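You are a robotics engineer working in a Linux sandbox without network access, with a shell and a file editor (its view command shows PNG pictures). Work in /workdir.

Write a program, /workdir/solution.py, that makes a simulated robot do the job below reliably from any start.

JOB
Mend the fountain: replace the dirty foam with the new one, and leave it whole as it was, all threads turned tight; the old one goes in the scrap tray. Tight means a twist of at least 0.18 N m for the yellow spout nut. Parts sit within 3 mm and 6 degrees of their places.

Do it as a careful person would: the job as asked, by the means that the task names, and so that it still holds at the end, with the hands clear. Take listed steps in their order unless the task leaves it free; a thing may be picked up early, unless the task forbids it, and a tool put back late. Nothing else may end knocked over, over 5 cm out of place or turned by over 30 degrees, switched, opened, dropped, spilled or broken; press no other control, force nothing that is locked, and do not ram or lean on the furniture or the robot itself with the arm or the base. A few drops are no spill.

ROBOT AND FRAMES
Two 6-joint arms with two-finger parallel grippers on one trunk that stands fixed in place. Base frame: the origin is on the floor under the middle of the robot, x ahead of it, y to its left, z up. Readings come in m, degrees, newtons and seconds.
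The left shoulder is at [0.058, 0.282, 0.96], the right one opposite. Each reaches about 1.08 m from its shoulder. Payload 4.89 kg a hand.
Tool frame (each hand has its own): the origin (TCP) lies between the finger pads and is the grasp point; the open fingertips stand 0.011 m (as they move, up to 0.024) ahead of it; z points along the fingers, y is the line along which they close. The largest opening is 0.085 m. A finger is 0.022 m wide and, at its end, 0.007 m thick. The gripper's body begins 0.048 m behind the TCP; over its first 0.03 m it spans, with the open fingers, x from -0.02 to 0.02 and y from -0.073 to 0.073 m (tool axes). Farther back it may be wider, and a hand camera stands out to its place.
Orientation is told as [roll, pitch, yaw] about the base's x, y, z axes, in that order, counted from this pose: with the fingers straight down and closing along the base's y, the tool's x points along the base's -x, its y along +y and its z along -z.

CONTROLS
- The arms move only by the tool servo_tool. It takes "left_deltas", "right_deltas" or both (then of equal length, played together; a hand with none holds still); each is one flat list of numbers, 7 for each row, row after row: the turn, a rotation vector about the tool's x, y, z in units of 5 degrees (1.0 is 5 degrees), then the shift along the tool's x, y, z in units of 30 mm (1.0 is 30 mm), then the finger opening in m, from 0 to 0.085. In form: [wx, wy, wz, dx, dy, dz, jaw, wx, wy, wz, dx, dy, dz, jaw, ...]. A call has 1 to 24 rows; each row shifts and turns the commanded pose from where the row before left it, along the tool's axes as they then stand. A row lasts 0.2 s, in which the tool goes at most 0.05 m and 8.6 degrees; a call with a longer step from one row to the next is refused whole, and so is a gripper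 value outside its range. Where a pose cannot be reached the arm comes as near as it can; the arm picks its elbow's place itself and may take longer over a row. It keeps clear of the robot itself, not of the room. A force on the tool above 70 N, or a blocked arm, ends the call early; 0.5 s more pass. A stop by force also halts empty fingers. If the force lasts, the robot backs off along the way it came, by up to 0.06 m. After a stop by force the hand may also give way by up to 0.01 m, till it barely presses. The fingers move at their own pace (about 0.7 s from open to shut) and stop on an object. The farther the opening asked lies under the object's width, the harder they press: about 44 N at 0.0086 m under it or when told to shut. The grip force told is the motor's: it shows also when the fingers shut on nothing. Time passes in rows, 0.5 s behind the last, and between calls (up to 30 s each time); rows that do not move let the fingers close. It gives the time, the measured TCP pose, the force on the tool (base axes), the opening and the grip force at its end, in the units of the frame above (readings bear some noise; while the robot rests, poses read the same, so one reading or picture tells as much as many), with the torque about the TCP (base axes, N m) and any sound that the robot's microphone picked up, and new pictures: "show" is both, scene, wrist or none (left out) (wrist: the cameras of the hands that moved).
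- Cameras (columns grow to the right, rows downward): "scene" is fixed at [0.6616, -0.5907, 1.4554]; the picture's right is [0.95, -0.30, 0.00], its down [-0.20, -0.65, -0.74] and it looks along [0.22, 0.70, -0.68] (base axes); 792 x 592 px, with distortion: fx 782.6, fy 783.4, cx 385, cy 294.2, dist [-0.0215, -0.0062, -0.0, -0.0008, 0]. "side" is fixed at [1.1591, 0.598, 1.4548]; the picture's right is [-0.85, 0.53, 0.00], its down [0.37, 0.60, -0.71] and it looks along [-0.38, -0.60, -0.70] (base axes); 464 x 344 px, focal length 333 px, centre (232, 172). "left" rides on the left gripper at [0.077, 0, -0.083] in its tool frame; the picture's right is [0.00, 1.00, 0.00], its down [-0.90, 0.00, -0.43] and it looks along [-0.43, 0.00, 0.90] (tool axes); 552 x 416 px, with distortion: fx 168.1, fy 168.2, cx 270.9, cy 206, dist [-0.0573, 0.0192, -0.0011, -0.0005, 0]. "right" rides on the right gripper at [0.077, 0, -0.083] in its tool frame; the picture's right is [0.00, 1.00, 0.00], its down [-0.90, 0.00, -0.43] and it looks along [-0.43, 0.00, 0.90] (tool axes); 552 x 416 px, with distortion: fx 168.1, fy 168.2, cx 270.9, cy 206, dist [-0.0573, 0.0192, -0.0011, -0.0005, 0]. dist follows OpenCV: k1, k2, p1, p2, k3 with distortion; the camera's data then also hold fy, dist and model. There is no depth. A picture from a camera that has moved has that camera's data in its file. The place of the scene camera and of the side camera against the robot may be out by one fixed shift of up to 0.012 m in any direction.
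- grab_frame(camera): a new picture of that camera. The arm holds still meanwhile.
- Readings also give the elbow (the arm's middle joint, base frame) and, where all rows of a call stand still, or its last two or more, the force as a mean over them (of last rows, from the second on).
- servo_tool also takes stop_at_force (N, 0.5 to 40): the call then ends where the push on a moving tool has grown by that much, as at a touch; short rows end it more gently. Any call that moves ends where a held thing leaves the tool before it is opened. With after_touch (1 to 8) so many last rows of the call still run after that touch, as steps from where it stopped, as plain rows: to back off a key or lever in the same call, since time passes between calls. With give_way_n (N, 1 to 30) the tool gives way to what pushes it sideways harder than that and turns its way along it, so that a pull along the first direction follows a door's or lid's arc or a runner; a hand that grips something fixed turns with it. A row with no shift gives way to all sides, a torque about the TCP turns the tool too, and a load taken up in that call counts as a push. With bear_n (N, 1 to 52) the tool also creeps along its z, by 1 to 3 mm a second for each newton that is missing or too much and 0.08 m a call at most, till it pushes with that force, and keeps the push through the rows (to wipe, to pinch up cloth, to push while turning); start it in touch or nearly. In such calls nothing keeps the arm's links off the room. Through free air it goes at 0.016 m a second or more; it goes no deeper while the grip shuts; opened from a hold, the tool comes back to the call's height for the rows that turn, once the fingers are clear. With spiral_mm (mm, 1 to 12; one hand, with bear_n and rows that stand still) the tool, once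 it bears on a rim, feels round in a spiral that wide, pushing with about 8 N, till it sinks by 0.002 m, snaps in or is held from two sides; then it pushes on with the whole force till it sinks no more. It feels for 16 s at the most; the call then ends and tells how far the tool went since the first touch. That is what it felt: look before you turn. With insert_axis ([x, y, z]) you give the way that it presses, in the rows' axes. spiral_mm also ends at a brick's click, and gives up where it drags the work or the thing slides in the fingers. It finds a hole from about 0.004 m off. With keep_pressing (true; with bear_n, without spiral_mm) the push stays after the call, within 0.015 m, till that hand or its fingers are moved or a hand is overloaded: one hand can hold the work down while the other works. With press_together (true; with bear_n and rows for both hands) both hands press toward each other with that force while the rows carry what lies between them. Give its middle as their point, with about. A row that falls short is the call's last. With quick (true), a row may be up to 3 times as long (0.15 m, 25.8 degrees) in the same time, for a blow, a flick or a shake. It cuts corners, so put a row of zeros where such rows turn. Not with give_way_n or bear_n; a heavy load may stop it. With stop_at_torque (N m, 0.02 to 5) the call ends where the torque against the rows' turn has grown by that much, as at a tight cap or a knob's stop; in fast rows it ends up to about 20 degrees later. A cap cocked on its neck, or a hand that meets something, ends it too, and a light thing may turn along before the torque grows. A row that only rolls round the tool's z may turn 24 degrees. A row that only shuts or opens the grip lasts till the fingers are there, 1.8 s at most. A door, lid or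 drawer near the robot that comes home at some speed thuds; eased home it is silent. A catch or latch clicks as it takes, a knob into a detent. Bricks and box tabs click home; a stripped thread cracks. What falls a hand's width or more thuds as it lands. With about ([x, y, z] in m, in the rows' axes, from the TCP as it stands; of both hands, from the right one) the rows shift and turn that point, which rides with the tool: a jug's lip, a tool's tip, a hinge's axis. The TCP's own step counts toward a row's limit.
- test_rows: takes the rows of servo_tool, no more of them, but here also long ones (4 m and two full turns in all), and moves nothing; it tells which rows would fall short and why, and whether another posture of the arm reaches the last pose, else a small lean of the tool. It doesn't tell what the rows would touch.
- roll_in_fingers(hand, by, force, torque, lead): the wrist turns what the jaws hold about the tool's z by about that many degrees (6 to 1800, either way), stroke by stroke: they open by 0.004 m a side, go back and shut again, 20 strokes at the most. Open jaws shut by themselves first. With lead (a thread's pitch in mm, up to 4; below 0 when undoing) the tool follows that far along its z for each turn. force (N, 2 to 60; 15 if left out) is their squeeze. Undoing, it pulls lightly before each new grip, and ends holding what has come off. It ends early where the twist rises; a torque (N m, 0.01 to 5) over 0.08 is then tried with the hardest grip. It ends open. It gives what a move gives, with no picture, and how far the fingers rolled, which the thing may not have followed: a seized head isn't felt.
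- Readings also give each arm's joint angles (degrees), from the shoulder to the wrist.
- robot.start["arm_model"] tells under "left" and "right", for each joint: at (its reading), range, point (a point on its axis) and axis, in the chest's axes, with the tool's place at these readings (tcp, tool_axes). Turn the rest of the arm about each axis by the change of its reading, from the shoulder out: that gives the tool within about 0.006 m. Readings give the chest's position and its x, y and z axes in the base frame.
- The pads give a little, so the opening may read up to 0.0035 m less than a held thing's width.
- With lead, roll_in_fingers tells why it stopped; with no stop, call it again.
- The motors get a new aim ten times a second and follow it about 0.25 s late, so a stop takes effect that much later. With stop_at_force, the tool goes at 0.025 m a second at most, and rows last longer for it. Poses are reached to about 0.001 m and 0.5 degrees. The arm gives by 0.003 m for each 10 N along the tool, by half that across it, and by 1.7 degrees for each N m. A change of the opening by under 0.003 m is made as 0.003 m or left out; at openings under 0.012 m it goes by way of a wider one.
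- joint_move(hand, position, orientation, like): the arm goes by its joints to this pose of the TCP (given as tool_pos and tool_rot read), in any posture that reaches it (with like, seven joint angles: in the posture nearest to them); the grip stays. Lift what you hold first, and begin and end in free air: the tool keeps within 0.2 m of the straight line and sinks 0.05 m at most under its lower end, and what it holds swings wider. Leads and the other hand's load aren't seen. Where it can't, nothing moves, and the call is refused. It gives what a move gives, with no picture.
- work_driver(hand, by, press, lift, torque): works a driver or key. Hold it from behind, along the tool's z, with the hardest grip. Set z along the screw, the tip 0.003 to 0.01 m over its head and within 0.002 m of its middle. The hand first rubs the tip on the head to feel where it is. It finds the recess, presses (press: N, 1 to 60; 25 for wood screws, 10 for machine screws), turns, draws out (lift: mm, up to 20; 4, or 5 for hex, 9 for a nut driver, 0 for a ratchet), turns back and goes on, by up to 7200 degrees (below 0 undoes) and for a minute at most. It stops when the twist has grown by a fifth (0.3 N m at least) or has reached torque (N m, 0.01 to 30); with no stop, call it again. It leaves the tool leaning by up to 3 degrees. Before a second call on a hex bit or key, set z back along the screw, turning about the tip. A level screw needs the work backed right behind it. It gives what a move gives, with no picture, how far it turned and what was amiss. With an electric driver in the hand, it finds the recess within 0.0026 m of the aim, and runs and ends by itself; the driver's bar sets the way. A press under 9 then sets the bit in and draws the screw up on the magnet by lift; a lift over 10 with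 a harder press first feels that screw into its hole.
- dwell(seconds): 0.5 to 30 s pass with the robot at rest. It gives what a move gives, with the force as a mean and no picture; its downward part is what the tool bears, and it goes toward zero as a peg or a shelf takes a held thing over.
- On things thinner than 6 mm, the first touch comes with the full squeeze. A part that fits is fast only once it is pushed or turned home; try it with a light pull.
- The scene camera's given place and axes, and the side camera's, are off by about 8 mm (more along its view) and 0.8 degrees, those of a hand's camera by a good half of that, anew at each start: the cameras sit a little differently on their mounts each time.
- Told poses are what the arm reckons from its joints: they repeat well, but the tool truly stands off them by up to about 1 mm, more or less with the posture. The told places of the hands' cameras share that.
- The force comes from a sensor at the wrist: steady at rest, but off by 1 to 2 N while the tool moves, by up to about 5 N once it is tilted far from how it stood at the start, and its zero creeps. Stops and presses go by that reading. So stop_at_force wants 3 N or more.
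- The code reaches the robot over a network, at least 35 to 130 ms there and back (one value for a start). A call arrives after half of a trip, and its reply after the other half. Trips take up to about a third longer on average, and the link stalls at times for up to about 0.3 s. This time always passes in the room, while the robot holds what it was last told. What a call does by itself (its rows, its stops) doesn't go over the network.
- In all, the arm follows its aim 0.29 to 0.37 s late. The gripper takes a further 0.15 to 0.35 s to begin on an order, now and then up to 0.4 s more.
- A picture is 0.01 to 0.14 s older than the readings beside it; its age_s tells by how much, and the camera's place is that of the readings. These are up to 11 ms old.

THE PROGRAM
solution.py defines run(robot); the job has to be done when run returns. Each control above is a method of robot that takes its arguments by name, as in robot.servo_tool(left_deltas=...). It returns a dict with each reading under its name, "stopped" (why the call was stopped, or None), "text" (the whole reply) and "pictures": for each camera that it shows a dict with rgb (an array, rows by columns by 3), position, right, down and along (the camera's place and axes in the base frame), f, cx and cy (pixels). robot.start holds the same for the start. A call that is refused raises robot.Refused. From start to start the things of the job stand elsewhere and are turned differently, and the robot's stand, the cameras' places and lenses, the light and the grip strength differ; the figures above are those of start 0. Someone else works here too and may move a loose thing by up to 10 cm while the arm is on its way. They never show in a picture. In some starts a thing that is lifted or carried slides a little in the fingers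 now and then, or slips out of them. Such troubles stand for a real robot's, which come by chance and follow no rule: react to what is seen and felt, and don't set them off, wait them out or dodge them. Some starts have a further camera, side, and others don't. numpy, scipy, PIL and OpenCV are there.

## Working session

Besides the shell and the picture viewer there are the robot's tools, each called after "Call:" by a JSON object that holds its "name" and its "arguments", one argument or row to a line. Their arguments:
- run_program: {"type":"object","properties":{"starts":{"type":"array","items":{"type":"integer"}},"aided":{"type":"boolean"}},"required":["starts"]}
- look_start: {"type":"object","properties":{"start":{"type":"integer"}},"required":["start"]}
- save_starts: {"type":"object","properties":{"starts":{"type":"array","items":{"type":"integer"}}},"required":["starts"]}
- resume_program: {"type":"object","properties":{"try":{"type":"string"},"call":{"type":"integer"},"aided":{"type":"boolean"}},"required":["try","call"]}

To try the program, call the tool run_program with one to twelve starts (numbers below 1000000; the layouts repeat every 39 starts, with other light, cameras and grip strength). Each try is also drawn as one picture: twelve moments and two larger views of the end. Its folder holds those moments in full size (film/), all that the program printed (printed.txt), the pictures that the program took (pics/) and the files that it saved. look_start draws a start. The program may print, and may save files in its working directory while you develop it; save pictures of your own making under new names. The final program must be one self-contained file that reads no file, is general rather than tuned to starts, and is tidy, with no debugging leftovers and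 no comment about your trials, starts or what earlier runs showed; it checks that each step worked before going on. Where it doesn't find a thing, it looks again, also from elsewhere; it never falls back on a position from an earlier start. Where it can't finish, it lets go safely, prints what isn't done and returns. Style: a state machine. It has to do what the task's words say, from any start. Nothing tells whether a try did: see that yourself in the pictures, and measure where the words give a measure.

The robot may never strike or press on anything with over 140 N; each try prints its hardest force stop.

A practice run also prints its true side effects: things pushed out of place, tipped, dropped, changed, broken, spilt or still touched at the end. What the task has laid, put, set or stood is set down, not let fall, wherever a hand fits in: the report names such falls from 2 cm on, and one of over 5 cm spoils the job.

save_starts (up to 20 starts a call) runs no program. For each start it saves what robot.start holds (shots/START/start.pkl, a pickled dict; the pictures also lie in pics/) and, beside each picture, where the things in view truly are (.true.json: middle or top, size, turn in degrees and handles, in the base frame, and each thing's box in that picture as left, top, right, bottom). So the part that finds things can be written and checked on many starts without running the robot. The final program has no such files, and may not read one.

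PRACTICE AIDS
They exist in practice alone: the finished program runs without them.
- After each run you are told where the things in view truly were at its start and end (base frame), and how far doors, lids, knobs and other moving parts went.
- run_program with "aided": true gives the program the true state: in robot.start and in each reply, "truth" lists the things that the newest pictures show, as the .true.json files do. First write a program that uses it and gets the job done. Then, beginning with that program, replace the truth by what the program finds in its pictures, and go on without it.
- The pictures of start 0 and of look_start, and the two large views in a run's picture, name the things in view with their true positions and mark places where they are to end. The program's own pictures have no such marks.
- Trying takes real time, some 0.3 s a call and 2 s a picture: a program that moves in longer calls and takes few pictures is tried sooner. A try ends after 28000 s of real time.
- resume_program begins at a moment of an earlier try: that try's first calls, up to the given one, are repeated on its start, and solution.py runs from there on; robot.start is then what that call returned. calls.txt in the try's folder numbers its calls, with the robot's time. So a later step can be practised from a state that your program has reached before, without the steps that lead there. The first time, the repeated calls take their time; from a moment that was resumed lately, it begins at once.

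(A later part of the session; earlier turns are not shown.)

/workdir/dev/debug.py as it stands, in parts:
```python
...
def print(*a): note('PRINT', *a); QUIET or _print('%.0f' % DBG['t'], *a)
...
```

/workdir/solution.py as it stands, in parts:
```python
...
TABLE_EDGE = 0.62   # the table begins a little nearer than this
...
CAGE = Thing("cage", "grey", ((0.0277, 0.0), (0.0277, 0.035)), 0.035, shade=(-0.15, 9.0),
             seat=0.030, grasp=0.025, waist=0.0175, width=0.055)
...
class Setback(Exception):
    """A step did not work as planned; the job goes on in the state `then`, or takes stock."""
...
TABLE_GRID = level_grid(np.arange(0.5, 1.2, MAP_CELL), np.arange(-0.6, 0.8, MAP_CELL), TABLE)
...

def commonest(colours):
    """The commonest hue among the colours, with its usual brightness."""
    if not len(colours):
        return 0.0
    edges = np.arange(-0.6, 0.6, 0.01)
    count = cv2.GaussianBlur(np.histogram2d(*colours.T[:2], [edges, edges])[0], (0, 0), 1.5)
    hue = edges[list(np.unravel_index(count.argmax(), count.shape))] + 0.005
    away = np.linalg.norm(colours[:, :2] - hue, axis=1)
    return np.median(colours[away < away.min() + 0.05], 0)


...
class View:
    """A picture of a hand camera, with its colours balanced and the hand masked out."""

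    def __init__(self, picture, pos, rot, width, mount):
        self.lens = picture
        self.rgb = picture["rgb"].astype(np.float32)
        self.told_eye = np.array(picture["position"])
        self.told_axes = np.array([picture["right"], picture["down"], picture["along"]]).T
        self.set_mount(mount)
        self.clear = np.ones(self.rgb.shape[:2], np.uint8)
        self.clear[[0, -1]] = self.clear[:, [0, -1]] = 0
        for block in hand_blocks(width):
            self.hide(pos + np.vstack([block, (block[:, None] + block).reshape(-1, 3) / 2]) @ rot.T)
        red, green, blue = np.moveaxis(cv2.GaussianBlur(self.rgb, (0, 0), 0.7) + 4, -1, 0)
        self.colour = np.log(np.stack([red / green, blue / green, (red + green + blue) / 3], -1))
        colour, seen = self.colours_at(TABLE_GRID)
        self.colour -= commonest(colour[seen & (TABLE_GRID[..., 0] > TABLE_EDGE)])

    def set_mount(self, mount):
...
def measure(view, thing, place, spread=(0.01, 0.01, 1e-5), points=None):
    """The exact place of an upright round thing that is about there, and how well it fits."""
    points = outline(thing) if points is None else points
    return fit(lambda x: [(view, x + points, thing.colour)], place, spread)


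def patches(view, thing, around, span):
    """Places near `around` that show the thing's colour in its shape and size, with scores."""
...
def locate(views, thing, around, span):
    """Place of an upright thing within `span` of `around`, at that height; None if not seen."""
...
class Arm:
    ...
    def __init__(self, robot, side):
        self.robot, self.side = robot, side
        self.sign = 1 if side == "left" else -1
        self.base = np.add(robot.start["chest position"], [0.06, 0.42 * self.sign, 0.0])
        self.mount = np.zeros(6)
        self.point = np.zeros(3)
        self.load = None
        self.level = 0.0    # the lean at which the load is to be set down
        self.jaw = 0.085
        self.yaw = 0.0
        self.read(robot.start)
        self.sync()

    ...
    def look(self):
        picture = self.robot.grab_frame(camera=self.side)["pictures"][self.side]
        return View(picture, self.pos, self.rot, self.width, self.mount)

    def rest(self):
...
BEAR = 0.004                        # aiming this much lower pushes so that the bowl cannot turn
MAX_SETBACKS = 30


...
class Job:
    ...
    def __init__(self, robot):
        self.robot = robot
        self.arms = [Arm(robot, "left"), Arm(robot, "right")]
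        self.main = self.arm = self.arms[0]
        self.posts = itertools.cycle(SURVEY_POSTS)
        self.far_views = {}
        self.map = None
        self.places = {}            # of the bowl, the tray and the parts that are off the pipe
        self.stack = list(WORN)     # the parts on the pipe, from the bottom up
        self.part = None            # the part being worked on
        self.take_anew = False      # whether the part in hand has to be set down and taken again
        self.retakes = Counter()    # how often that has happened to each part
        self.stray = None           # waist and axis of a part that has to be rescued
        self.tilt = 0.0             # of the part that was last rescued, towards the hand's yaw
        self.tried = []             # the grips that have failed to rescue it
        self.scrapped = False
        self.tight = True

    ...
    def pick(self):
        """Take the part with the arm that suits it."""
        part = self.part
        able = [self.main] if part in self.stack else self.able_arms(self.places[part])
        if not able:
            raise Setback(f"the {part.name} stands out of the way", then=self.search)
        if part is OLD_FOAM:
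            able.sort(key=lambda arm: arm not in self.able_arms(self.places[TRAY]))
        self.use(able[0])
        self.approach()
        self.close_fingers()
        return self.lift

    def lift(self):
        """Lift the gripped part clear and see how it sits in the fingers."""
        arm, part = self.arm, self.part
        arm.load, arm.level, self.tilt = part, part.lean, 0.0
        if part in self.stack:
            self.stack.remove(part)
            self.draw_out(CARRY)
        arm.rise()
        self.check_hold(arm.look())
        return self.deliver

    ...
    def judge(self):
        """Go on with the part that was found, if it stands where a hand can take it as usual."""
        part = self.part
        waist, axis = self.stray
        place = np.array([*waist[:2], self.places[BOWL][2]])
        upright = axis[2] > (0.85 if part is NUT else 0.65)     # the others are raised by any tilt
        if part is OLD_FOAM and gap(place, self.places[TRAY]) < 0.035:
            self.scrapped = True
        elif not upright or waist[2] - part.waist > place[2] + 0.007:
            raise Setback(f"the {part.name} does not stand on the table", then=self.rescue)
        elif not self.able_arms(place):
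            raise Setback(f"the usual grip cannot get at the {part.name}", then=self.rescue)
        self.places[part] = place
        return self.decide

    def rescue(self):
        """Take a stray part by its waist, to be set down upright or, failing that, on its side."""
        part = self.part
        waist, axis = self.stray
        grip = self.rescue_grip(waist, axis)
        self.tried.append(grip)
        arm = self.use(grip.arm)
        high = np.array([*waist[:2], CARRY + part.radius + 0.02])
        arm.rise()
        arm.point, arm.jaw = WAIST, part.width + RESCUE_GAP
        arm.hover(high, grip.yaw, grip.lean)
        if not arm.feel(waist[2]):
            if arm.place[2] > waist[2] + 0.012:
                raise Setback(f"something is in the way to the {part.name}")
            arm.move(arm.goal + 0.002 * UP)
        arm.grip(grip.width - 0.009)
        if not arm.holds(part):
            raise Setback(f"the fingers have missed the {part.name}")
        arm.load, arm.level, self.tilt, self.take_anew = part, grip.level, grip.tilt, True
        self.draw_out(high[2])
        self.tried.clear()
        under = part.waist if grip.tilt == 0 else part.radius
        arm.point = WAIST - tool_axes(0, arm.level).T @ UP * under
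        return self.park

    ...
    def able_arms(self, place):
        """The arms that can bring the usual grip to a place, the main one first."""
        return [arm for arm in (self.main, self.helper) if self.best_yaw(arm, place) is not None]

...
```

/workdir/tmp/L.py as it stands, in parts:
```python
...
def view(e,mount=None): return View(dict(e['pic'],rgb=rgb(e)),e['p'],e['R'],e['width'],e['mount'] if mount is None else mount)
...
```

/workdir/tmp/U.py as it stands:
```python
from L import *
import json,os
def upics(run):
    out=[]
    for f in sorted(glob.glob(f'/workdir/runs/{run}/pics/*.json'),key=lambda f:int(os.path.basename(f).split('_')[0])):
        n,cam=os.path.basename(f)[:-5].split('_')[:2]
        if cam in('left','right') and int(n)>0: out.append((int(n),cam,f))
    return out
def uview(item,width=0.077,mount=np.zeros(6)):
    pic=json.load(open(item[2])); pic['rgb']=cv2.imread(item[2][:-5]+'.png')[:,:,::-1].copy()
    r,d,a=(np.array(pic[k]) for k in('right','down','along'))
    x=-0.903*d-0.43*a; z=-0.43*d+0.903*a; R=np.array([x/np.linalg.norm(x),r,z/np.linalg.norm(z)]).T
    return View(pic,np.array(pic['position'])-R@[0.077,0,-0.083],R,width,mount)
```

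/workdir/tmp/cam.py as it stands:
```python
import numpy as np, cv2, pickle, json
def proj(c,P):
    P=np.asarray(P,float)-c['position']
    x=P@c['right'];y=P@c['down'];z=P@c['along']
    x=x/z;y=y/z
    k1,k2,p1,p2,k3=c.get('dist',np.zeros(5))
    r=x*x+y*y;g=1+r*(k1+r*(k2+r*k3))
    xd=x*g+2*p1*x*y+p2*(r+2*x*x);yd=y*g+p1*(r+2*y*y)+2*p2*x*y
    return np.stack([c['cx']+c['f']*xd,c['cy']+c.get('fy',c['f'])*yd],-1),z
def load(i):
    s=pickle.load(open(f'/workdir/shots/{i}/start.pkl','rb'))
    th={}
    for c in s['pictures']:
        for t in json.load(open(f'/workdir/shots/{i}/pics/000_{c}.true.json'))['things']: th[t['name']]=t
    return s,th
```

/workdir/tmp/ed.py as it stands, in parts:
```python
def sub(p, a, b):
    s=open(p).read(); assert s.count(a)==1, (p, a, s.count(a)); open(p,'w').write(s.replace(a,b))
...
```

```bash
cd /workdir/tmp; cat ed.py; cat ../dev/debug.py; cat ../build.sh; grep -n "View(" *.py | head -20; sed -n 1,200p mock.py
```

```text
def sub(p, a, b):
    s=open(p).read(); assert s.count(a)==1, (p, a, s.count(a)); open(p,'w').write(s.replace(a,b))
def between(p, a, b, new):
    s=open(p).read(); assert s.count(a)==1, (p,a,s.count(a)); i=s.index(a); j=s.index(b,i); open(p,'w').write(s[:i]+new+s[j:])
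A='/workdir/dev/p/3_arm.py'; J='/workdir/dev/p/4_job.py'; H='/workdir/dev/p/1_head.py'; V='/workdir/dev/p/2_vision.py'; D='/workdir/dev/debug.py'


# ---- DEBUG
import pickle, traceback
LOG = []
MAX_SETBACKS = 10
TLIMIT = 1300
DBG = dict(t=0.0, state='', job=None, truth=None, err=[])
NAMES = {'new': NEW_FOAM, 'dirty': OLD_FOAM, 'cage': CAGE, 'cartridge': CARTRIDGE, 'dish': DISH, 'nut': NUT, 'bowl': BOWL, 'tray': TRAY}
TRACE = []
def note(*a): TRACE.append('%6.1f #%d ' % (DBG['t'], DBG.get('n', 0)) + ' '.join(str(x) for x in a))
_print = print
def print(*a): note('PRINT', *a); QUIET or _print('%.0f' % DBG['t'], *a)
QUIET = False
def mm(v): return (np.array(v) * 1000).round(1).tolist()
def true_of(thing):
    for t in DBG['truth'] or []:
        if any(k in t['name'] and th is thing for k, th in NAMES.items()):
            c = t.get('centre', t.get('top')); return np.array([c[0], c[1], t['foot_top_z'][0] if 'foot_top_z' in t else .74]), t.get('tilt')
    return None, None
_read = Arm.read
def read(self, reply):
    _read(self, reply); DBG['t'] = reply['time_s']; DBG['n'] = DBG.get('n', -2) + 1
    snd = [l for l in reply['text'].splitlines() if 'sound' in l.lower() or 'heard' in l.lower()]
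    if hasattr(self, 'aim'): note('  .', self.side[0], 'at', mm(self.place), 'yaw %.1f' % self.angles[2], 'F', reply[self.side + '_wrist_force'], 'Tz', self.twist, 'w', self.width, self.squeeze, (self.stopped or '')[:60], *snd)
Arm.read = read
def look(self):
    r = self.robot.grab_frame(camera=self.side); DBG['truth'] = r.get('truth'); job = DBG['job']; DBG['n'] += 1
    pic = dict(r['pictures'][self.side]); rgb = pic.pop('rgb'); pic['png'] = cv2.imencode('.png', rgb)[1]
    LOG.append(dict(tag='%d %s %s' % (len(LOG), DBG['state'], job.part.name.split()[0] if job.part else ''), cam=self.side, pic=pic, p=self.pos, R=self.rot, width=self.width, truth=DBG['truth'], mount=self.mount,
                    load=self.load and self.load.name, place=self.place, t=DBG['t'], places={k.name: v for k, v in job.places.items()}))
    note('  look', len(LOG) - 1)
    return View(r['pictures'][self.side], self.pos, self.rot, self.width, self.mount)
Arm.look = look
_locate = locate
def locate(views, thing, around, span):
    q = _locate(views, thing, around, span); t, tilt = true_of(thing)
    note('  locate', thing.name, None if q is None else mm(q), '' if q is None or t is None else 'err %s tilt %s' % (mm(q - t), tilt)); return q
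_hold = Job.check_hold
def check_hold(self, view):
    t, tilt = true_of(self.part)
    try: return _hold(self, view)
    finally: note('  hold', self.part.name, 'slide', mm(self.arm.point - grasp_point(self.part)), '' if t is None else 'err %s tilt %s' % (mm(self.arm.place - t), tilt))
Job.check_hold = check_hold
_measure = measure
def measure(view, thing, place, spread=(0.01, 0.01, 1e-5), points=None):
    r = _measure(view, thing, place, spread, points)
    if spread[2] == 0.01: note('  measure', thing.name, 'moved', mm(r[0] - place), 'match %.2f' % r[1])
    return r
_ff = fit_fountain
def fit_fountain(*a):
    r = _ff(*a); note('  fountain', mm(r[0]), mm(r[1]), round(r[2], 2)); return r
_fs = find_stray
def find_stray(views, part, table, top):
    r = _fs(views, part, table, top); c = [t for e in LOG[-3:] for t in e['truth'] or [] if any(k in t['name'] and th is part for k, th in NAMES.items())]
    LOG[-1]['stray'] = dict(part=part.name, top=top, result=r, truth=c[0] if c else None, table=table, stack=[t.name for t in DBG['job'].stack])
    mid = None if r is None else r[0] + r[1] * (part.height / 2 - part.waist)
    note('  STRAY', part.name, None if r is None else (mm(mid), 'tilt %.0f' % np.degrees(np.arccos(r[1][2])), 'az %.0f' % np.degrees(np.arctan2(r[1][1], r[1][0]))), 'TRUE', c and (mm(c[0]['centre']), c[0].get('tilt'))); return r
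_rg = Job.rescue_grip
def rescue_grip(self, waist, axis):
    r = _rg(self, waist, axis); note('  GRIP', r.arm.side, np.round([r.yaw, r.lean, r.width * 1000, r.level, r.tilt])); return r
Job.rescue_grip = rescue_grip
def wrap(name):
    f = getattr(Job, name)
    def g(self):
        DBG['state'] = name; note('STATE', name, self.part.name if self.part else '', self.arm.side)
        if DBG['t'] > TLIMIT and name != 'give_up': return self.give_up
        return f(self)
    g.__name__ = name; setattr(Job, name, g)
for _n in 'survey calibrate unscrew pick lift park scrap mount screw tighten finish take_stock search give_up judge rescue'.split():
    if hasattr(Job, _n): wrap(_n)
def run(robot):
    try:
        DBG['job'] = job = Job(robot); job.run()
    except Exception:
        _print(traceback.format_exc()[-900:])
    open('trace.txt', 'w').write('\n'.join(TRACE)); pickle.dump(LOG, open('log.pkl', 'wb'))
#!/bin/bash
cd /workdir; cat dev/p/[1-9]_*.py > dev/final.py
if [ "$1" = final ]; then cp dev/final.py solution.py; else cat dev/final.py dev/debug.py > solution.py; fi
python -c "import ast;ast.parse(open('solution.py').read())" && wc -l solution.py
L.py:14:def view(e,mount=None): return View(dict(e['pic'],rgb=rgb(e)),e['p'],e['R'],e['width'],e['mount'] if mount is None else mount)
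U.py:13:    return View(pic,np.array(pic['position'])-R@[0.077,0,-0.083],R,width,mount)
calib.py:15:        return View(p,e['p'],e['R'],e['width'],np.zeros(6))
t1.py:11:    pic,p,R=load(f); v=View(pic,p,R,0.085,np.zeros(6))
t2.py:5:    pic,p,R=load(f); v=View(pic,p,R,0.085,np.zeros(6))
t5.py:9:    pic,p,R=load(f); o=offset(View(pic,p,R,0.085,np.zeros(6)))
t5.py:18:            o['left' if 'left' in f else 'right'].append(offset(View(*load(f),0.05,np.zeros(6))))
t6.py:5:    pic,p,R=load(f); v=View(pic,p,R,0.085,np.zeros(6))
from L import *
import L as M
from cam import load
class Refused(Exception): pass
class Robot:
    Refused=Refused
    def __init__(s,i):
        s.start,s.T=load(i); s.r={k:v for k,v in s.start.items() if k!='pictures'}; s.t=0; s.turns=0; s.maxD=0; s.maxroll=0; s.calls=0
        s.P={n:[np.array(s.r[n+'_tool_pos']),Rotation.from_euler('xyz',s.r[n+'_tool_rot'],degrees=True).as_matrix()@FINGERS_DOWN] for n in('left','right')}
    def servo_tool(s,left_deltas=None,right_deltas=None,**kw):
        n='left' if left_deltas else 'right'; rows=np.array(left_deltas or right_deltas).reshape(-1,7); assert len(rows)<=24; p,R=s.P[n]; job=s.job; arm=[a for a in job.arms if a.side==n][0]; stop=None; s.calls+=1; s.t+=.6
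        tw=0
        for w in rows:
            a=np.linalg.norm(w[:3])*5; assert a<=(24 if w[0]==w[1]==0 else 8.6) and np.linalg.norm(w[3:6])*.03<=.05 and 0<=w[6]<=.085,w
            p=p+R@w[3:6]*.03; R=R@Rotation.from_rotvec(np.radians(w[:3]*5)).as_matrix(); s.t+=.2
            s.maxD=max(s.maxD,arm.posture(p,R)[0])
            if job.part is NUT and w[6]<.03 and NUT in job.stack: s.turns-=w[2]*5/360
            if job.part is NUT and w[6]<.03 and s.turns<0: tw=-s.turns*360*.013
            if 'stop_at_torque' in kw and tw>.13: stop='torque'; break
        if 'stop_at_force' in kw and job.part is NUT and NUT in job.stack and w[6]<.03 and s.turns<6.2 and w[5]<0: stop='force'
        s.P[n]=[p,R]; r=s.r; r[n+'_tool_pos']=p.tolist(); r[n+'_tool_rot']=Rotation.from_matrix(R@FINGERS_DOWN).as_euler('xyz',degrees=True).tolist()
        part=job.part; r[n+'_width']=max(w[6],part.width) if part and not part.soft else w[6]; r[n+'_finger_force']=2. if part and w[6]<part.width else 0
        r[n+'_ft_torque']=[0,0,tw]; r['stopped']=stop; return dict(r)
    def dwell(s,seconds): return dict(s.r,stopped=None)
    def grab_frame(s,camera): return dict(pictures=s.start['pictures'])
def mock(i,verbose=False):
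    rb=Robot(i); T=rb.T; out=[]
    def loc(views,th,around,span):
        if span>.2:
            t=T[{BOWL:'dog fountain bowl',NEW_FOAM:'new foam',TRAY:'scrap tray'}[th]]; return np.array([*t.get('top',t.get('centre'))[:2],.74])
        return np.array(around)
    M.locate=loc; M.measure=lambda v,th,p,*a,**k:(np.array(p),1.); M.fit_fountain=lambda v,p,m,sp:(p,m,1.)
    class Map:
        def __init__(s,v,places):
            G=TABLE_GRID; s.room=np.minimum(np.minimum(G[...,0]-.62,1.03-G[...,0]),np.minimum(G[...,1]+.45,.7-G[...,1])); s.walls=G[(G[...,0]>1.03)][::3]
        spots=TableMap.spots
    M.TableMap=Map
    class V:
        def without(s,p): return s
        def set_mount(s,m): return s
    Arm.look=lambda s:V()
    job=rb.job=Job(rb); sd=job.set_down
    def set_down(spot): out.append('%s:%s(%.2f %.2f)'%(job.arm.side[0],job.part.name[:4],*spot[:2])); sd(spot)
    job.set_down=set_down; M.print=lambda *a: out.append(' '.join(a)[:40])
    t=time.time(); job.run(); print(i,'t%.0f'%rb.t,rb.calls,'D%.3f'%rb.maxD,'cpu%.1f'%(time.time()-t),*out)
if __name__=='__main__':
    for i in map(int,sys.argv[1:]) if sys.argv[1:] else range(39): mock(i)
```

```bash
cd /workdir; cp -r dev/p dev/p_v5_keep; cp solution.py dev/solution_038.py; cd tmp; cat > e1.py <<'EOF'
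from ed import *
sub(V,'''def commonest(colours):
    """The commonest hue among the colours, with its usual brightness."""
    if not len(colours):
        return 0.0
''','''def commonest(colours, like):
    """The commonest hue among the colours, or among those near `like`, with its brightness."""
    if like is not None:
        colours = colours[np.linalg.norm((colours - like)[:, :2], axis=1) < 0.06]
    if not len(colours):
        return like
''')
sub(V,'''    """A picture of a hand camera, with its colours balanced and the hand masked out."""

    def __init__(self, picture, pos, rot, width, mount):
''','''    """A picture of a hand camera, with the hand masked out and the colours set by the table's."""

    def __init__(self, picture, pos, rot, width, mount, table=None):
''')
sub(V,'''        self.colour -= commonest(colour[seen & (TABLE_GRID[..., 0] > TABLE_EDGE)])
''','''        self.table = commonest(colour[seen & (TABLE_GRID[..., 0] > TABLE_EDGE)], table)
        self.colour -= self.table
''')
sub(A,'''        self.mount = np.zeros(6)
''','''        self.mount = np.zeros(6)
        self.table = None   # the table's colour in this hand's camera, from its first wide view
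''')
sub(A,'''        return View(picture, self.pos, self.rot, self.width, self.mount)
''','''        view = View(picture, self.pos, self.rot, self.width, self.mount, self.table)
        if self.table is None:
            self.table = view.table
        return view
''')
sub(D,'''    return View(r['pictures'][self.side], self.pos, self.rot, self.width, self.mount)
''','''    view = View(r['pictures'][self.side], self.pos, self.rot, self.width, self.mount, self.table)
    if self.table is None: self.table = view.table
    return view
''')
sub(J,'''        self.take_anew = False      # whether''','''        self.attempts = 0           # at taking it with the usual grip
        self.take_anew = False      # whether''')
sub(J,'''        part = self.part
        able = [self.main] if part in self.stack''','''        part = self.part
        self.attempts += 1
        able = [self.main] if part in self.stack''')
sub(J,'''        arm.load, arm.level, self.tilt = part, part.lean, 0.0
''','''        arm.load, arm.level, self.tilt, self.attempts = part, part.lean, 0.0, 0
''')
sub(J,'''        elif not self.able_arms(place):
            raise Setback(f"the usual''','''        elif self.attempts >= MAX_ATTEMPTS or not self.able_arms(place):
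            raise Setback(f"the usual''')
sub(J,'''        self.tried.clear()
''','''        self.tried, self.attempts = [], 0
''')
sub(J,'''MAX_SETBACKS = 30
''','''MAX_ATTEMPTS = 4
MAX_SETBACKS = 30
''')
EOF
python e1.py; cd ..; ./build.sh final; awk 'length>100' solution.py; cd tmp; head -20 L.py
sed -i 's/def uview(item,width=0.077,mount=np.zeros(6)):/def uview(item,width=0.077,mount=np.zeros(6),table=None):/; s/R,width,mount)$/R,width,mount,table)/' U.py
cat > t7025.py <<'EOF'
from U import *
ps=upics('038_start7025')
table=uview(ps[0]).table
for n in (236,255,670,672):
    it=[p for p in ps if p[0]==n][0]
    v=uview(it,table=table)
    around=np.array([0.977,0.425,0.74])
    print(n,v.eye,v.table)
    for place,score in patches(v,CAGE,around,0.13):
        free,match=measure(v,CAGE,place,(0.01,0.01,0.003))
        print(place*1000,score,free*1000,match)
    print('locate',locate([v],CAGE,around,0.13)*1000)
EOF
python t7025.py
```

```text
1370 solution.py
import sys,pickle,time,glob
exec(''.join(open(f).read() for f in sorted(glob.glob('/workdir/dev/p/[1-9]_*.py'))))
np.set_printoptions(precision=2,suppress=True,linewidth=200)
NAMES={'new':NEW_FOAM,'dirty':OLD_FOAM,'cage':CAGE,'cartridge':CARTRIDGE,'dish':DISH,'nut':NUT,'bowl':BOWL,'tray':TRAY}
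def true_places(e):
    out={}
    for t in e['truth'] or []:
        for k,th in NAMES.items():
            if k in t['name']:
                c=t.get('centre',t.get('top')); out[th]=np.array([c[0],c[1],t['foot_top_z'][0] if 'foot_top_z' in t else .74])
    return out
def log(run): return pickle.load(open(f'/workdir/runs/{run}/log.pkl','rb'))
def rgb(e): return cv2.imdecode(e['pic']['png'],1)
def view(e,mount=None): return View(dict(e['pic'],rgb=rgb(e)),e['p'],e['R'],e['width'],e['mount'] if mount is None else mount)
def sheet(items,out='/workdir/tmp/a.png',crop=(90,380,130,420),s=1,n=6):
    o=[]
    for e in items:
        im=rgb(e)[:,:,::-1]
        if crop: im=im[crop[0]:crop[1],crop[2]:crop[3]]
        im=cv2.resize(im,None,fx=s,fy=s,interpolation=cv2.INTER_CUBIC); cv2.putText(im,e['tag'],(4,16),0,0.55,(0,0,255),2); o.append(im)
236 [0.99 0.42 0.93] [-0.11 -0.21  4.81]
[979.31 429.52 740.  ] 0.8914631 [981.71 428.12 745.01] 1.0
[1060.9   264.13  740.  ] 0.37851104 [1064.01  267.69  737.01] 0.17777777777777778
locate [981.11 428.6  740.  ]
255 [0.99 0.42 0.93] [-0.11 -0.21  4.79]
[977.02 431.63 740.  ] 0.88180083 [980.53 429.4  745.3 ] 0.9888888888888889
[1060.76  261.94  740.  ] 0.38123885 [1067.11  244.56  717.71] 0.2111111111111111
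[1047.54  460.28  740.  ] 0.32388532 [1046.08  454.74  742.93] 0.2222222222222222
locate [979.73 429.75 740.  ]
670 [0.99 0.42 1.04] [-0.11 -0.21  4.93]
[979.98 430.09 740.  ] 0.8556722 [981.14 429.55 749.09] 1.0
[1047.52  459.64  740.  ] 0.3629012 [1046.13  455.48  740.48] 0.28888888888888886
[1058.07  269.67  740.  ] 0.35415316 [1060.33  262.61  724.03] 0.18888888888888888
locate [980.45 429.98 740.  ]
672 [0.99 0.42 0.93] [-0.11 -0.22  4.7 ]
[977.05 431.67 740.  ] 0.87869364 [980.44 429.31 745.39] 1.0
[1058.61  264.14  740.  ] 0.378161 [1065.96  246.5   718.72] 0.07777777777777778
[1047.59  458.12  740.  ] 0.3212499 [1046.92  455.15  741.74] 0.2222222222222222
locate [979.58 429.65 740.  ]
```

Call:
{"name": "run_program", "arguments": {
  "starts": [7025,8060,8061,8065,8067,8071,8072,8034,8035,8036,8037,8041],
  "aided": false
}}

```text
start 7025: the program ran to its end; ended at 658 s after 352 calls; force stops 0; side effects: none; picture: runs/039_start7025/film.png
truly, at the start (base frame, m): dog fountain bowl middle [0.887, 0.234, 0.806], turned -88.0 degrees; new foam middle [0.85, 0.011, 0.754], turned 49.0 degrees; white strainer cage middle [0.887, 0.234, 0.787], turned -88.0 degrees; black carbon cartridge middle [0.887, 0.234, 0.816], turned -88.0 degrees; cream drinking dish middle [0.887, 0.234, 0.842], turned -88.0 degrees; yellow spout nut middle [0.887, 0.234, 0.872], turned -88.0 degrees; dirty foam middle [0.887, 0.234, 0.784], turned -88.0 degrees; scrap tray top [0.915, -0.11, 0.744], turned -90.0 degrees
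truly, at the end (base frame, m): dog fountain bowl middle [0.887, 0.235, 0.806], turned -88.0 degrees; new foam middle [0.887, 0.234, 0.784], turned 67.0 degrees; white strainer cage middle [0.887, 0.234, 0.787], turned -89.0 degrees; black carbon cartridge middle [0.887, 0.234, 0.816], turned -89.0 degrees; cream drinking dish middle [0.887, 0.234, 0.842], turned -89.0 degrees; yellow spout nut middle [0.887, 0.235, 0.872], turned -2.0 degrees; dirty foam middle [0.915, -0.109, 0.758], turned -110.0 degrees; scrap tray top [0.915, -0.11, 0.744], turned -90.0 degrees
The spout nut is turned tight to 0.26 N m.
The fountain is whole, and the dirty foam is in the tray.

start 8060: the program ran to its end; ended at 712 s after 380 calls; force stops 0; side effects: none; picture: runs/039_start8060/film.png
truly, at the start (base frame, m): dog fountain bowl middle [0.904, 0.195, 0.806], turned -139.0 degrees; new foam middle [0.863, -0.039, 0.754], turned 55.0 degrees; white strainer cage middle [0.904, 0.195, 0.787], turned -139.0 degrees; black carbon cartridge middle [0.904, 0.195, 0.816], turned -139.0 degrees; cream drinking dish middle [0.904, 0.195, 0.842], turned -139.0 degrees; yellow spout nut middle [0.904, 0.195, 0.872], turned -139.0 degrees; dirty foam middle [0.904, 0.195, 0.784], turned -139.0 degrees; scrap tray top [0.965, -0.11, 0.744], turned -90.0 degrees
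truly, at the end (base frame, m): dog fountain bowl middle [0.904, 0.194, 0.806], turned -139.0 degrees; new foam middle [0.904, 0.194, 0.784], turned 72.0 degrees; white strainer cage middle [0.904, 0.194, 0.787], turned -140.0 degrees; black carbon cartridge middle [0.904, 0.194, 0.816], turned -140.0 degrees; cream drinking dish middle [0.905, 0.195, 0.842], turned -140.0 degrees; yellow spout nut middle [0.904, 0.194, 0.872], turned -37.0 degrees; dirty foam middle [0.963, -0.108, 0.758], turned -165.0 degrees; scrap tray top [0.965, -0.11, 0.744], turned -90.0 degrees
The spout nut is turned tight to 0.27 N m.
The fountain is whole, and the dirty foam is in the tray.

start 8061: the program ran to its end; ended at 738 s after 384 calls; force stops 0; side effects: none; picture: runs/039_start8061/film.png
truly, at the start (base frame, m): dog fountain bowl middle [0.79, 0.04, 0.806], turned -127.0 degrees; new foam middle [0.765, -0.218, 0.754], turned -100.0 degrees; white strainer cage middle [0.79, 0.04, 0.787], turned -127.0 degrees; black carbon cartridge middle [0.79, 0.04, 0.816], turned -127.0 degrees; cream drinking dish middle [0.79, 0.04, 0.842], turned -127.0 degrees; yellow spout nut middle [0.79, 0.04, 0.872], turned -127.0 degrees; dirty foam middle [0.79, 0.04, 0.784], turned -127.0 degrees; scrap tray top [0.915, -0.26, 0.744], turned -90.0 degrees; scrap tray middle [0.915, -0.26, 0.75], turned -90.0 degrees
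truly, at the end (base frame, m): dog fountain bowl middle [0.79, 0.04, 0.806], turned -127.0 degrees; new foam middle [0.79, 0.04, 0.784], turned -82.0 degrees; white strainer cage middle [0.791, 0.04, 0.787], turned -115.0 degrees; black carbon cartridge middle [0.79, 0.039, 0.816], turned -123.0 degrees; cream drinking dish middle [0.79, 0.04, 0.842], turned -118.0 degrees; yellow spout nut middle [0.79, 0.04, 0.872], turned -50.0 degrees; dirty foam middle [0.917, -0.257, 0.758], turned -136.0 degrees; scrap tray top [0.915, -0.26, 0.744], turned -90.0 degrees
pick: the dirty foam has been moved
The spout nut is turned tight to 0.28 N m.
The fountain is whole, and the dirty foam is in the tray.

start 8065: the program ran to its end; ended at 738 s after 395 calls; force stops 0; side effects: none; picture: runs/039_start8065/film.png
truly, at the start (base frame, m): dog fountain bowl middle [0.819, 0.211, 0.806], turned -107.0 degrees; new foam middle [0.851, 0.025, 0.754], turned -65.0 degrees; white strainer cage middle [0.819, 0.211, 0.787], turned -107.0 degrees; black carbon cartridge middle [0.819, 0.211, 0.816], turned -107.0 degrees; cream drinking dish middle [0.819, 0.211, 0.842], turned -107.0 degrees; yellow spout nut middle [0.819, 0.211, 0.872], turned -107.0 degrees; dirty foam middle [0.819, 0.211, 0.784], turned -107.0 degrees; scrap tray top [0.915, -0.16, 0.744], turned -90.0 degrees; scrap tray middle [0.915, -0.16, 0.75], turned -90.0 degrees
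truly, at the end (base frame, m): dog fountain bowl middle [0.819, 0.211, 0.806], turned -107.0 degrees; new foam middle [0.819, 0.211, 0.784], turned -55.0 degrees; white strainer cage middle [0.819, 0.212, 0.787], turned -104.0 degrees; black carbon cartridge middle [0.819, 0.211, 0.816], turned -105.0 degrees; cream drinking dish middle [0.819, 0.212, 0.842], turned -103.0 degrees; yellow spout nut middle [0.819, 0.211, 0.872], turned -14.0 degrees; dirty foam middle [0.916, -0.159, 0.758], turned -133.0 degrees; scrap tray top [0.915, -0.16, 0.744], turned -90.0 degrees
lift: the left arm stopped: stopped in row 12 (left hand): the held thing left the tool; the commanded pose is now the measured one
pick: the cage has been moved
The spout nut is turned tight to 0.29 N m.
The fountain is whole, and the dirty foam is in the tray.

start 8067: the program ran to its end; ended at 690 s after 376 calls; force stops 0; side effects: none; picture: runs/039_start8067/film.png
truly, at the start (base frame, m): dog fountain bowl middle [0.914, 0.221, 0.806], turned -147.0 degrees; new foam middle [0.889, 0.024, 0.754], turned -170.0 degrees; white strainer cage middle [0.914, 0.221, 0.787], turned -147.0 degrees; cream drinking dish middle [0.914, 0.221, 0.842], turned -147.0 degrees; yellow spout nut middle [0.914, 0.221, 0.872], turned -147.0 degrees; dirty foam middle [0.914, 0.221, 0.784], turned -147.0 degrees; scrap tray top [0.965, -0.11, 0.744], turned -90.0 degrees
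truly, at the end (base frame, m): dog fountain bowl middle [0.914, 0.221, 0.806], turned -147.0 degrees; new foam middle [0.914, 0.221, 0.784], turned -159.0 degrees; white strainer cage middle [0.914, 0.221, 0.787], turned -146.0 degrees; black carbon cartridge middle [0.913, 0.221, 0.816], turned -148.0 degrees; cream drinking dish middle [0.914, 0.221, 0.842], turned -148.0 degrees; yellow spout nut middle [0.914, 0.221, 0.872], turned -54.0 degrees; dirty foam middle [0.964, -0.112, 0.758], turned -171.0 degrees; scrap tray top [0.965, -0.11, 0.744], turned -90.0 degrees
The spout nut is turned tight to 0.28 N m.
The fountain is whole, and the dirty foam is in the tray.

start 8071: the program ran to its end; ended at 703 s after 375 calls; force stops 0; side effects: none; picture: runs/039_start8071/film.png
truly, at the start (base frame, m): dog fountain bowl middle [0.855, 0.152, 0.806], turned -151.0 degrees; new foam middle [0.809, -0.033, 0.754], turned -121.0 degrees; white strainer cage middle [0.855, 0.152, 0.787], turned -151.0 degrees; black carbon cartridge middle [0.855, 0.152, 0.816], turned -151.0 degrees; cream drinking dish middle [0.855, 0.152, 0.842], turned -151.0 degrees; yellow spout nut middle [0.855, 0.152, 0.872], turned -151.0 degrees; dirty foam middle [0.855, 0.152, 0.784], turned -151.0 degrees; scrap tray top [0.965, -0.11, 0.744], turned -90.0 degrees
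truly, at the end (base frame, m): dog fountain bowl middle [0.855, 0.151, 0.806], turned -151.0 degrees; new foam middle [0.854, 0.151, 0.784], turned -106.0 degrees; white strainer cage middle [0.856, 0.151, 0.787], turned -151.0 degrees; black carbon cartridge middle [0.855, 0.151, 0.816], turned -152.0 degrees; cream drinking dish middle [0.856, 0.151, 0.842], turned -148.0 degrees; yellow spout nut middle [0.855, 0.151, 0.872], turned -57.0 degrees; dirty foam middle [0.964, -0.108, 0.758], turned -164.0 degrees; scrap tray top [0.965, -0.11, 0.744], turned -90.0 degrees
The spout nut is turned tight to 0.26 N m.
The fountain is whole, and the dirty foam is in the tray.

start 8072: the program ran to its end; ended at 688 s after 363 calls; force stops 0; side effects: none; picture: runs/039_start8072/film.png
truly, at the start (base frame, m): dog fountain bowl middle [0.845, 0.148, 0.806], turned -67.0 degrees; new foam middle [0.723, -0.045, 0.754], turned 3.0 degrees; white strainer cage middle [0.845, 0.148, 0.787], turned -67.0 degrees; black carbon cartridge middle [0.845, 0.148, 0.816], turned -67.0 degrees; cream drinking dish middle [0.845, 0.148, 0.842], turned -67.0 degrees; yellow spout nut middle [0.845, 0.148, 0.872], turned -67.0 degrees; dirty foam middle [0.845, 0.148, 0.784], turned -67.0 degrees; scrap tray top [0.915, -0.11, 0.744], turned -90.0 degrees
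truly, at the end (base frame, m): dog fountain bowl middle [0.845, 0.147, 0.806], turned -67.0 degrees; new foam middle [0.845, 0.148, 0.784], turned 27.0 degrees; white strainer cage middle [0.846, 0.148, 0.787], turned -70.0 degrees; black carbon cartridge middle [0.846, 0.148, 0.816], turned -70.0 degrees; cream drinking dish middle [0.846, 0.148, 0.842], turned -70.0 degrees; yellow spout nut middle [0.845, 0.147, 0.872], turned 26.0 degrees; dirty foam middle [0.916, -0.109, 0.758], turned -85.0 degrees; scrap tray top [0.915, -0.11, 0.744], turned -90.0 degrees
The spout nut is turned tight to 0.29 N m.
The fountain is whole, and the dirty foam is in the tray.

start 8034: the program ran to its end; ended at 832 s after 459 calls; force stops 0; side effects: none; picture: runs/039_start8034/film.png
truly, at the start (base frame, m): dog fountain bowl middle [0.757, 0.059, 0.806], turned -96.0 degrees; new foam middle [0.934, 0.197, 0.754], turned 178.0 degrees; white strainer cage middle [0.757, 0.059, 0.787], turned -96.0 degrees; black carbon cartridge middle [0.757, 0.059, 0.816], turned -96.0 degrees; cream drinking dish middle [0.757, 0.059, 0.842], turned -96.0 degrees; yellow spout nut middle [0.757, 0.059, 0.872], turned -96.0 degrees; dirty foam middle [0.757, 0.059, 0.784], turned -96.0 degrees; scrap tray top [0.915, -0.16, 0.744], turned -90.0 degrees
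truly, at the end (base frame, m): dog fountain bowl middle [0.757, 0.059, 0.806], turned -96.0 degrees; new foam middle [0.757, 0.059, 0.784], turned 173.0 degrees; white strainer cage middle [0.758, 0.058, 0.787], turned -96.0 degrees; black carbon cartridge middle [0.758, 0.059, 0.816], turned -88.0 degrees; cream drinking dish middle [0.758, 0.058, 0.842], turned -97.0 degrees; yellow spout nut middle [0.757, 0.059, 0.872], turned -17.0 degrees; dirty foam middle [0.916, -0.16, 0.758], turned -111.0 degrees; scrap tray top [0.915, -0.16, 0.744], turned -90.0 degrees
lift: the left arm stopped: stopped in row 4 (left hand): the held thing left the tool; the commanded pose is now the measured one
pick: the cartridge is not where it was
The spout nut is turned tight to 0.30 N m.
The fountain is whole, and the dirty foam is in the tray.

start 8035: the program ran to its end; ended at 681 s after 385 calls; force stops 0; side effects: none; picture: runs/039_start8035/film.png
truly, at the start (base frame, m): dog fountain bowl middle [0.867, 0.287, 0.806], turned -136.0 degrees; new foam middle [0.707, -0.005, 0.754], turned -157.0 degrees; white strainer cage middle [0.867, 0.287, 0.787], turned -136.0 degrees; black carbon cartridge middle [0.867, 0.287, 0.816], turned -136.0 degrees; cream drinking dish middle [0.867, 0.287, 0.842], turned -136.0 degrees; yellow spout nut middle [0.867, 0.287, 0.872], turned -136.0 degrees; dirty foam middle [0.867, 0.287, 0.784], turned -136.0 degrees; scrap tray top [0.813, 0.061, 0.744], turned -1.0 degrees
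truly, at the end (base frame, m): dog fountain bowl middle [0.868, 0.287, 0.806], turned -136.0 degrees; new foam middle [0.868, 0.286, 0.784], turned -38.0 degrees; white strainer cage middle [0.868, 0.287, 0.787], turned -135.0 degrees; black carbon cartridge middle [0.868, 0.286, 0.816], turned -134.0 degrees; cream drinking dish middle [0.868, 0.287, 0.842], turned -137.0 degrees; yellow spout nut middle [0.868, 0.287, 0.872], turned -31.0 degrees; dirty foam middle [0.811, 0.06, 0.758], turned -149.0 degrees; scrap tray top [0.813, 0.061, 0.744], turned -1.0 degrees
lift: the left arm stopped: stopped in row 7 (left hand): the held thing left the tool; the commanded pose is now the measured one
The spout nut is turned tight to 0.29 N m.
The fountain is whole, and the dirty foam is in the tray.

start 8036: the program ran to its end; ended at 716 s after 383 calls; force stops 0; side effects: none; picture: runs/039_start8036/film.png
truly, at the start (base frame, m): dog fountain bowl middle [0.853, 0.164, 0.806], turned -89.0 degrees; new foam middle [0.822, -0.038, 0.754], turned 33.0 degrees; white strainer cage middle [0.853, 0.164, 0.787], turned -89.0 degrees; black carbon cartridge middle [0.853, 0.164, 0.816], turned -89.0 degrees; cream drinking dish middle [0.853, 0.164, 0.842], turned -89.0 degrees; yellow spout nut middle [0.853, 0.164, 0.872], turned -89.0 degrees; dirty foam middle [0.853, 0.164, 0.784], turned -89.0 degrees; scrap tray top [0.965, -0.11, 0.744], turned -90.0 degrees
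truly, at the end (base frame, m): dog fountain bowl middle [0.852, 0.165, 0.806], turned -90.0 degrees; new foam middle [0.853, 0.165, 0.784], turned 38.0 degrees; white strainer cage middle [0.853, 0.165, 0.787], turned -92.0 degrees; black carbon cartridge middle [0.852, 0.164, 0.816], turned -92.0 degrees; cream drinking dish middle [0.853, 0.165, 0.842], turned -89.0 degrees; yellow spout nut middle [0.852, 0.165, 0.872], turned -9.0 degrees; dirty foam middle [0.965, -0.109, 0.758], turned -109.0 degrees; scrap tray top [0.965, -0.11, 0.744], turned -90.0 degrees
pick: the dish has been moved
The spout nut is turned tight to 0.28 N m.
The fountain is whole, and the dirty foam is in the tray.

start 8037: the program ran to its end; ended at 689 s after 352 calls; force stops 0; side effects: none; picture: runs/039_start8037/film.png
truly, at the start (base frame, m): dog fountain bowl middle [0.842, -0.029, 0.806], turned -118.0 degrees; new foam middle [0.8, -0.242, 0.754], turned -8.0 degrees; white strainer cage middle [0.842, -0.029, 0.787], turned -118.0 degrees; cream drinking dish middle [0.842, -0.029, 0.842], turned -118.0 degrees; yellow spout nut middle [0.842, -0.029, 0.872], turned -118.0 degrees; dirty foam middle [0.842, -0.029, 0.784], turned -118.0 degrees; scrap tray top [0.915, -0.26, 0.744], turned -90.0 degrees
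truly, at the end (base frame, m): dog fountain bowl middle [0.841, -0.028, 0.806], turned -119.0 degrees; new foam middle [0.841, -0.028, 0.784], turned 7.0 degrees; white strainer cage middle [0.842, -0.029, 0.787], turned -118.0 degrees; black carbon cartridge middle [0.842, -0.028, 0.816], turned -119.0 degrees; cream drinking dish middle [0.842, -0.028, 0.842], turned -119.0 degrees; yellow spout nut middle [0.841, -0.028, 0.872], turned -23.0 degrees; dirty foam middle [0.917, -0.26, 0.758], turned -135.0 degrees; scrap tray top [0.915, -0.26, 0.744], turned -90.0 degrees
The spout nut is turned tight to 0.28 N m.
The fountain is whole, and the dirty foam is in the tray.

start 8041: the program ran to its end; ended at 712 s after 374 calls; force stops 0; side effects: none; picture: runs/039_start8041/film.png
truly, at the start (base frame, m): dog fountain bowl middle [0.901, 0.127, 0.806], turned -77.0 degrees; new foam middle [0.786, -0.028, 0.754], turned -132.0 degrees; white strainer cage middle [0.901, 0.127, 0.787], turned -77.0 degrees; black carbon cartridge middle [0.901, 0.127, 0.816], turned -77.0 degrees; cream drinking dish middle [0.901, 0.127, 0.842], turned -77.0 degrees; yellow spout nut middle [0.901, 0.127, 0.872], turned -77.0 degrees; dirty foam middle [0.901, 0.127, 0.784], turned -77.0 degrees; scrap tray top [0.965, -0.11, 0.744], turned -90.0 degrees
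truly, at the end (base frame, m): dog fountain bowl middle [0.901, 0.127, 0.806], turned -77.0 degrees; new foam middle [0.901, 0.128, 0.784], turned -118.0 degrees; white strainer cage middle [0.901, 0.128, 0.787], turned -76.0 degrees; black carbon cartridge middle [0.901, 0.127, 0.816], turned -78.0 degrees; cream drinking dish middle [0.901, 0.128, 0.842], turned -78.0 degrees; yellow spout nut middle [0.901, 0.127, 0.872], turned 16.0 degrees; dirty foam middle [0.966, -0.108, 0.758], turned -94.0 degrees; scrap tray top [0.965, -0.11, 0.744], turned -90.0 degrees
The spout nut is turned tight to 0.29 N m.
The fountain is whole, and the dirty foam is in the tray.
```

```bash
cd /workdir; cmp solution.py dev/final.py && echo "solution.py is the clean build"; cat dev/p/[1-9]_*.py | cmp - solution.py && echo "matches sources"; wc -l solution.py; awk 'length>100' solution.py; grep -nE "open\(|pickle|DEBUG|truth|imwrite|np\.load" solution.py; python -m pyflakes solution.py 2>&1 | head; ls runs | tail -14; for r in runs/039_*; do echo "$r: $(tr '\n' '|' < $r/printed.txt | cut -c1-260)"; done; cp -r dev/p dev/p_v6; cp solution.py dev/solution_039.py
```

```text
solution.py is the clean build
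matches sources
1370 solution.py
python3.13: No module named pyflakes
038_start7041
038_start7043
039_start7025
039_start8034
039_start8035
039_start8036
039_start8037
039_start8041
039_start8060
039_start8061
039_start8065
039_start8067
039_start8071
039_start8072
runs/039_start7025: The spout nut is turned tight to 0.26 N m.|The fountain is whole, and the dirty foam is in the tray.|
runs/039_start8034: lift: the left arm stopped: stopped in row 4 (left hand): the held thing left the tool; the commanded pose is now the measured one|pick: the cartridge is not where it was|The spout nut is turned tight to 0.30 N m.|The fountain is whole, and the dirty foam is i
runs/039_start8035: lift: the left arm stopped: stopped in row 7 (left hand): the held thing left the tool; the commanded pose is now the measured one|The spout nut is turned tight to 0.29 N m.|The fountain is whole, and the dirty foam is in the tray.|
runs/039_start8036: pick: the dish has been moved|The spout nut is turned tight to 0.28 N m.|The fountain is whole, and the dirty foam is in the tray.|
runs/039_start8037: The spout nut is turned tight to 0.28 N m.|The fountain is whole, and the dirty foam is in the tray.|
runs/039_start8041: The spout nut is turned tight to 0.29 N m.|The fountain is whole, and the dirty foam is in the tray.|
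runs/039_start8060: The spout nut is turned tight to 0.27 N m.|The fountain is whole, and the dirty foam is in the tray.|
runs/039_start8061: pick: the dirty foam has been moved|The spout nut is turned tight to 0.28 N m.|The fountain is whole, and the dirty foam is in the tray.|
runs/039_start8065: lift: the left arm stopped: stopped in row 12 (left hand): the held thing left the tool; the commanded pose is now the measured one|pick: the cage has been moved|The spout nut is turned tight to 0.29 N m.|The fountain is whole, and the dirty foam is in the tra
runs/039_start8067: The spout nut is turned tight to 0.28 N m.|The fountain is whole, and the dirty foam is in the tray.|
runs/039_start8071: The spout nut is turned tight to 0.26 N m.|The fountain is whole, and the dirty foam is in the tray.|
runs/039_start8072: The spout nut is turned tight to 0.29 N m.|The fountain is whole, and the dirty foam is in the tray.|
```

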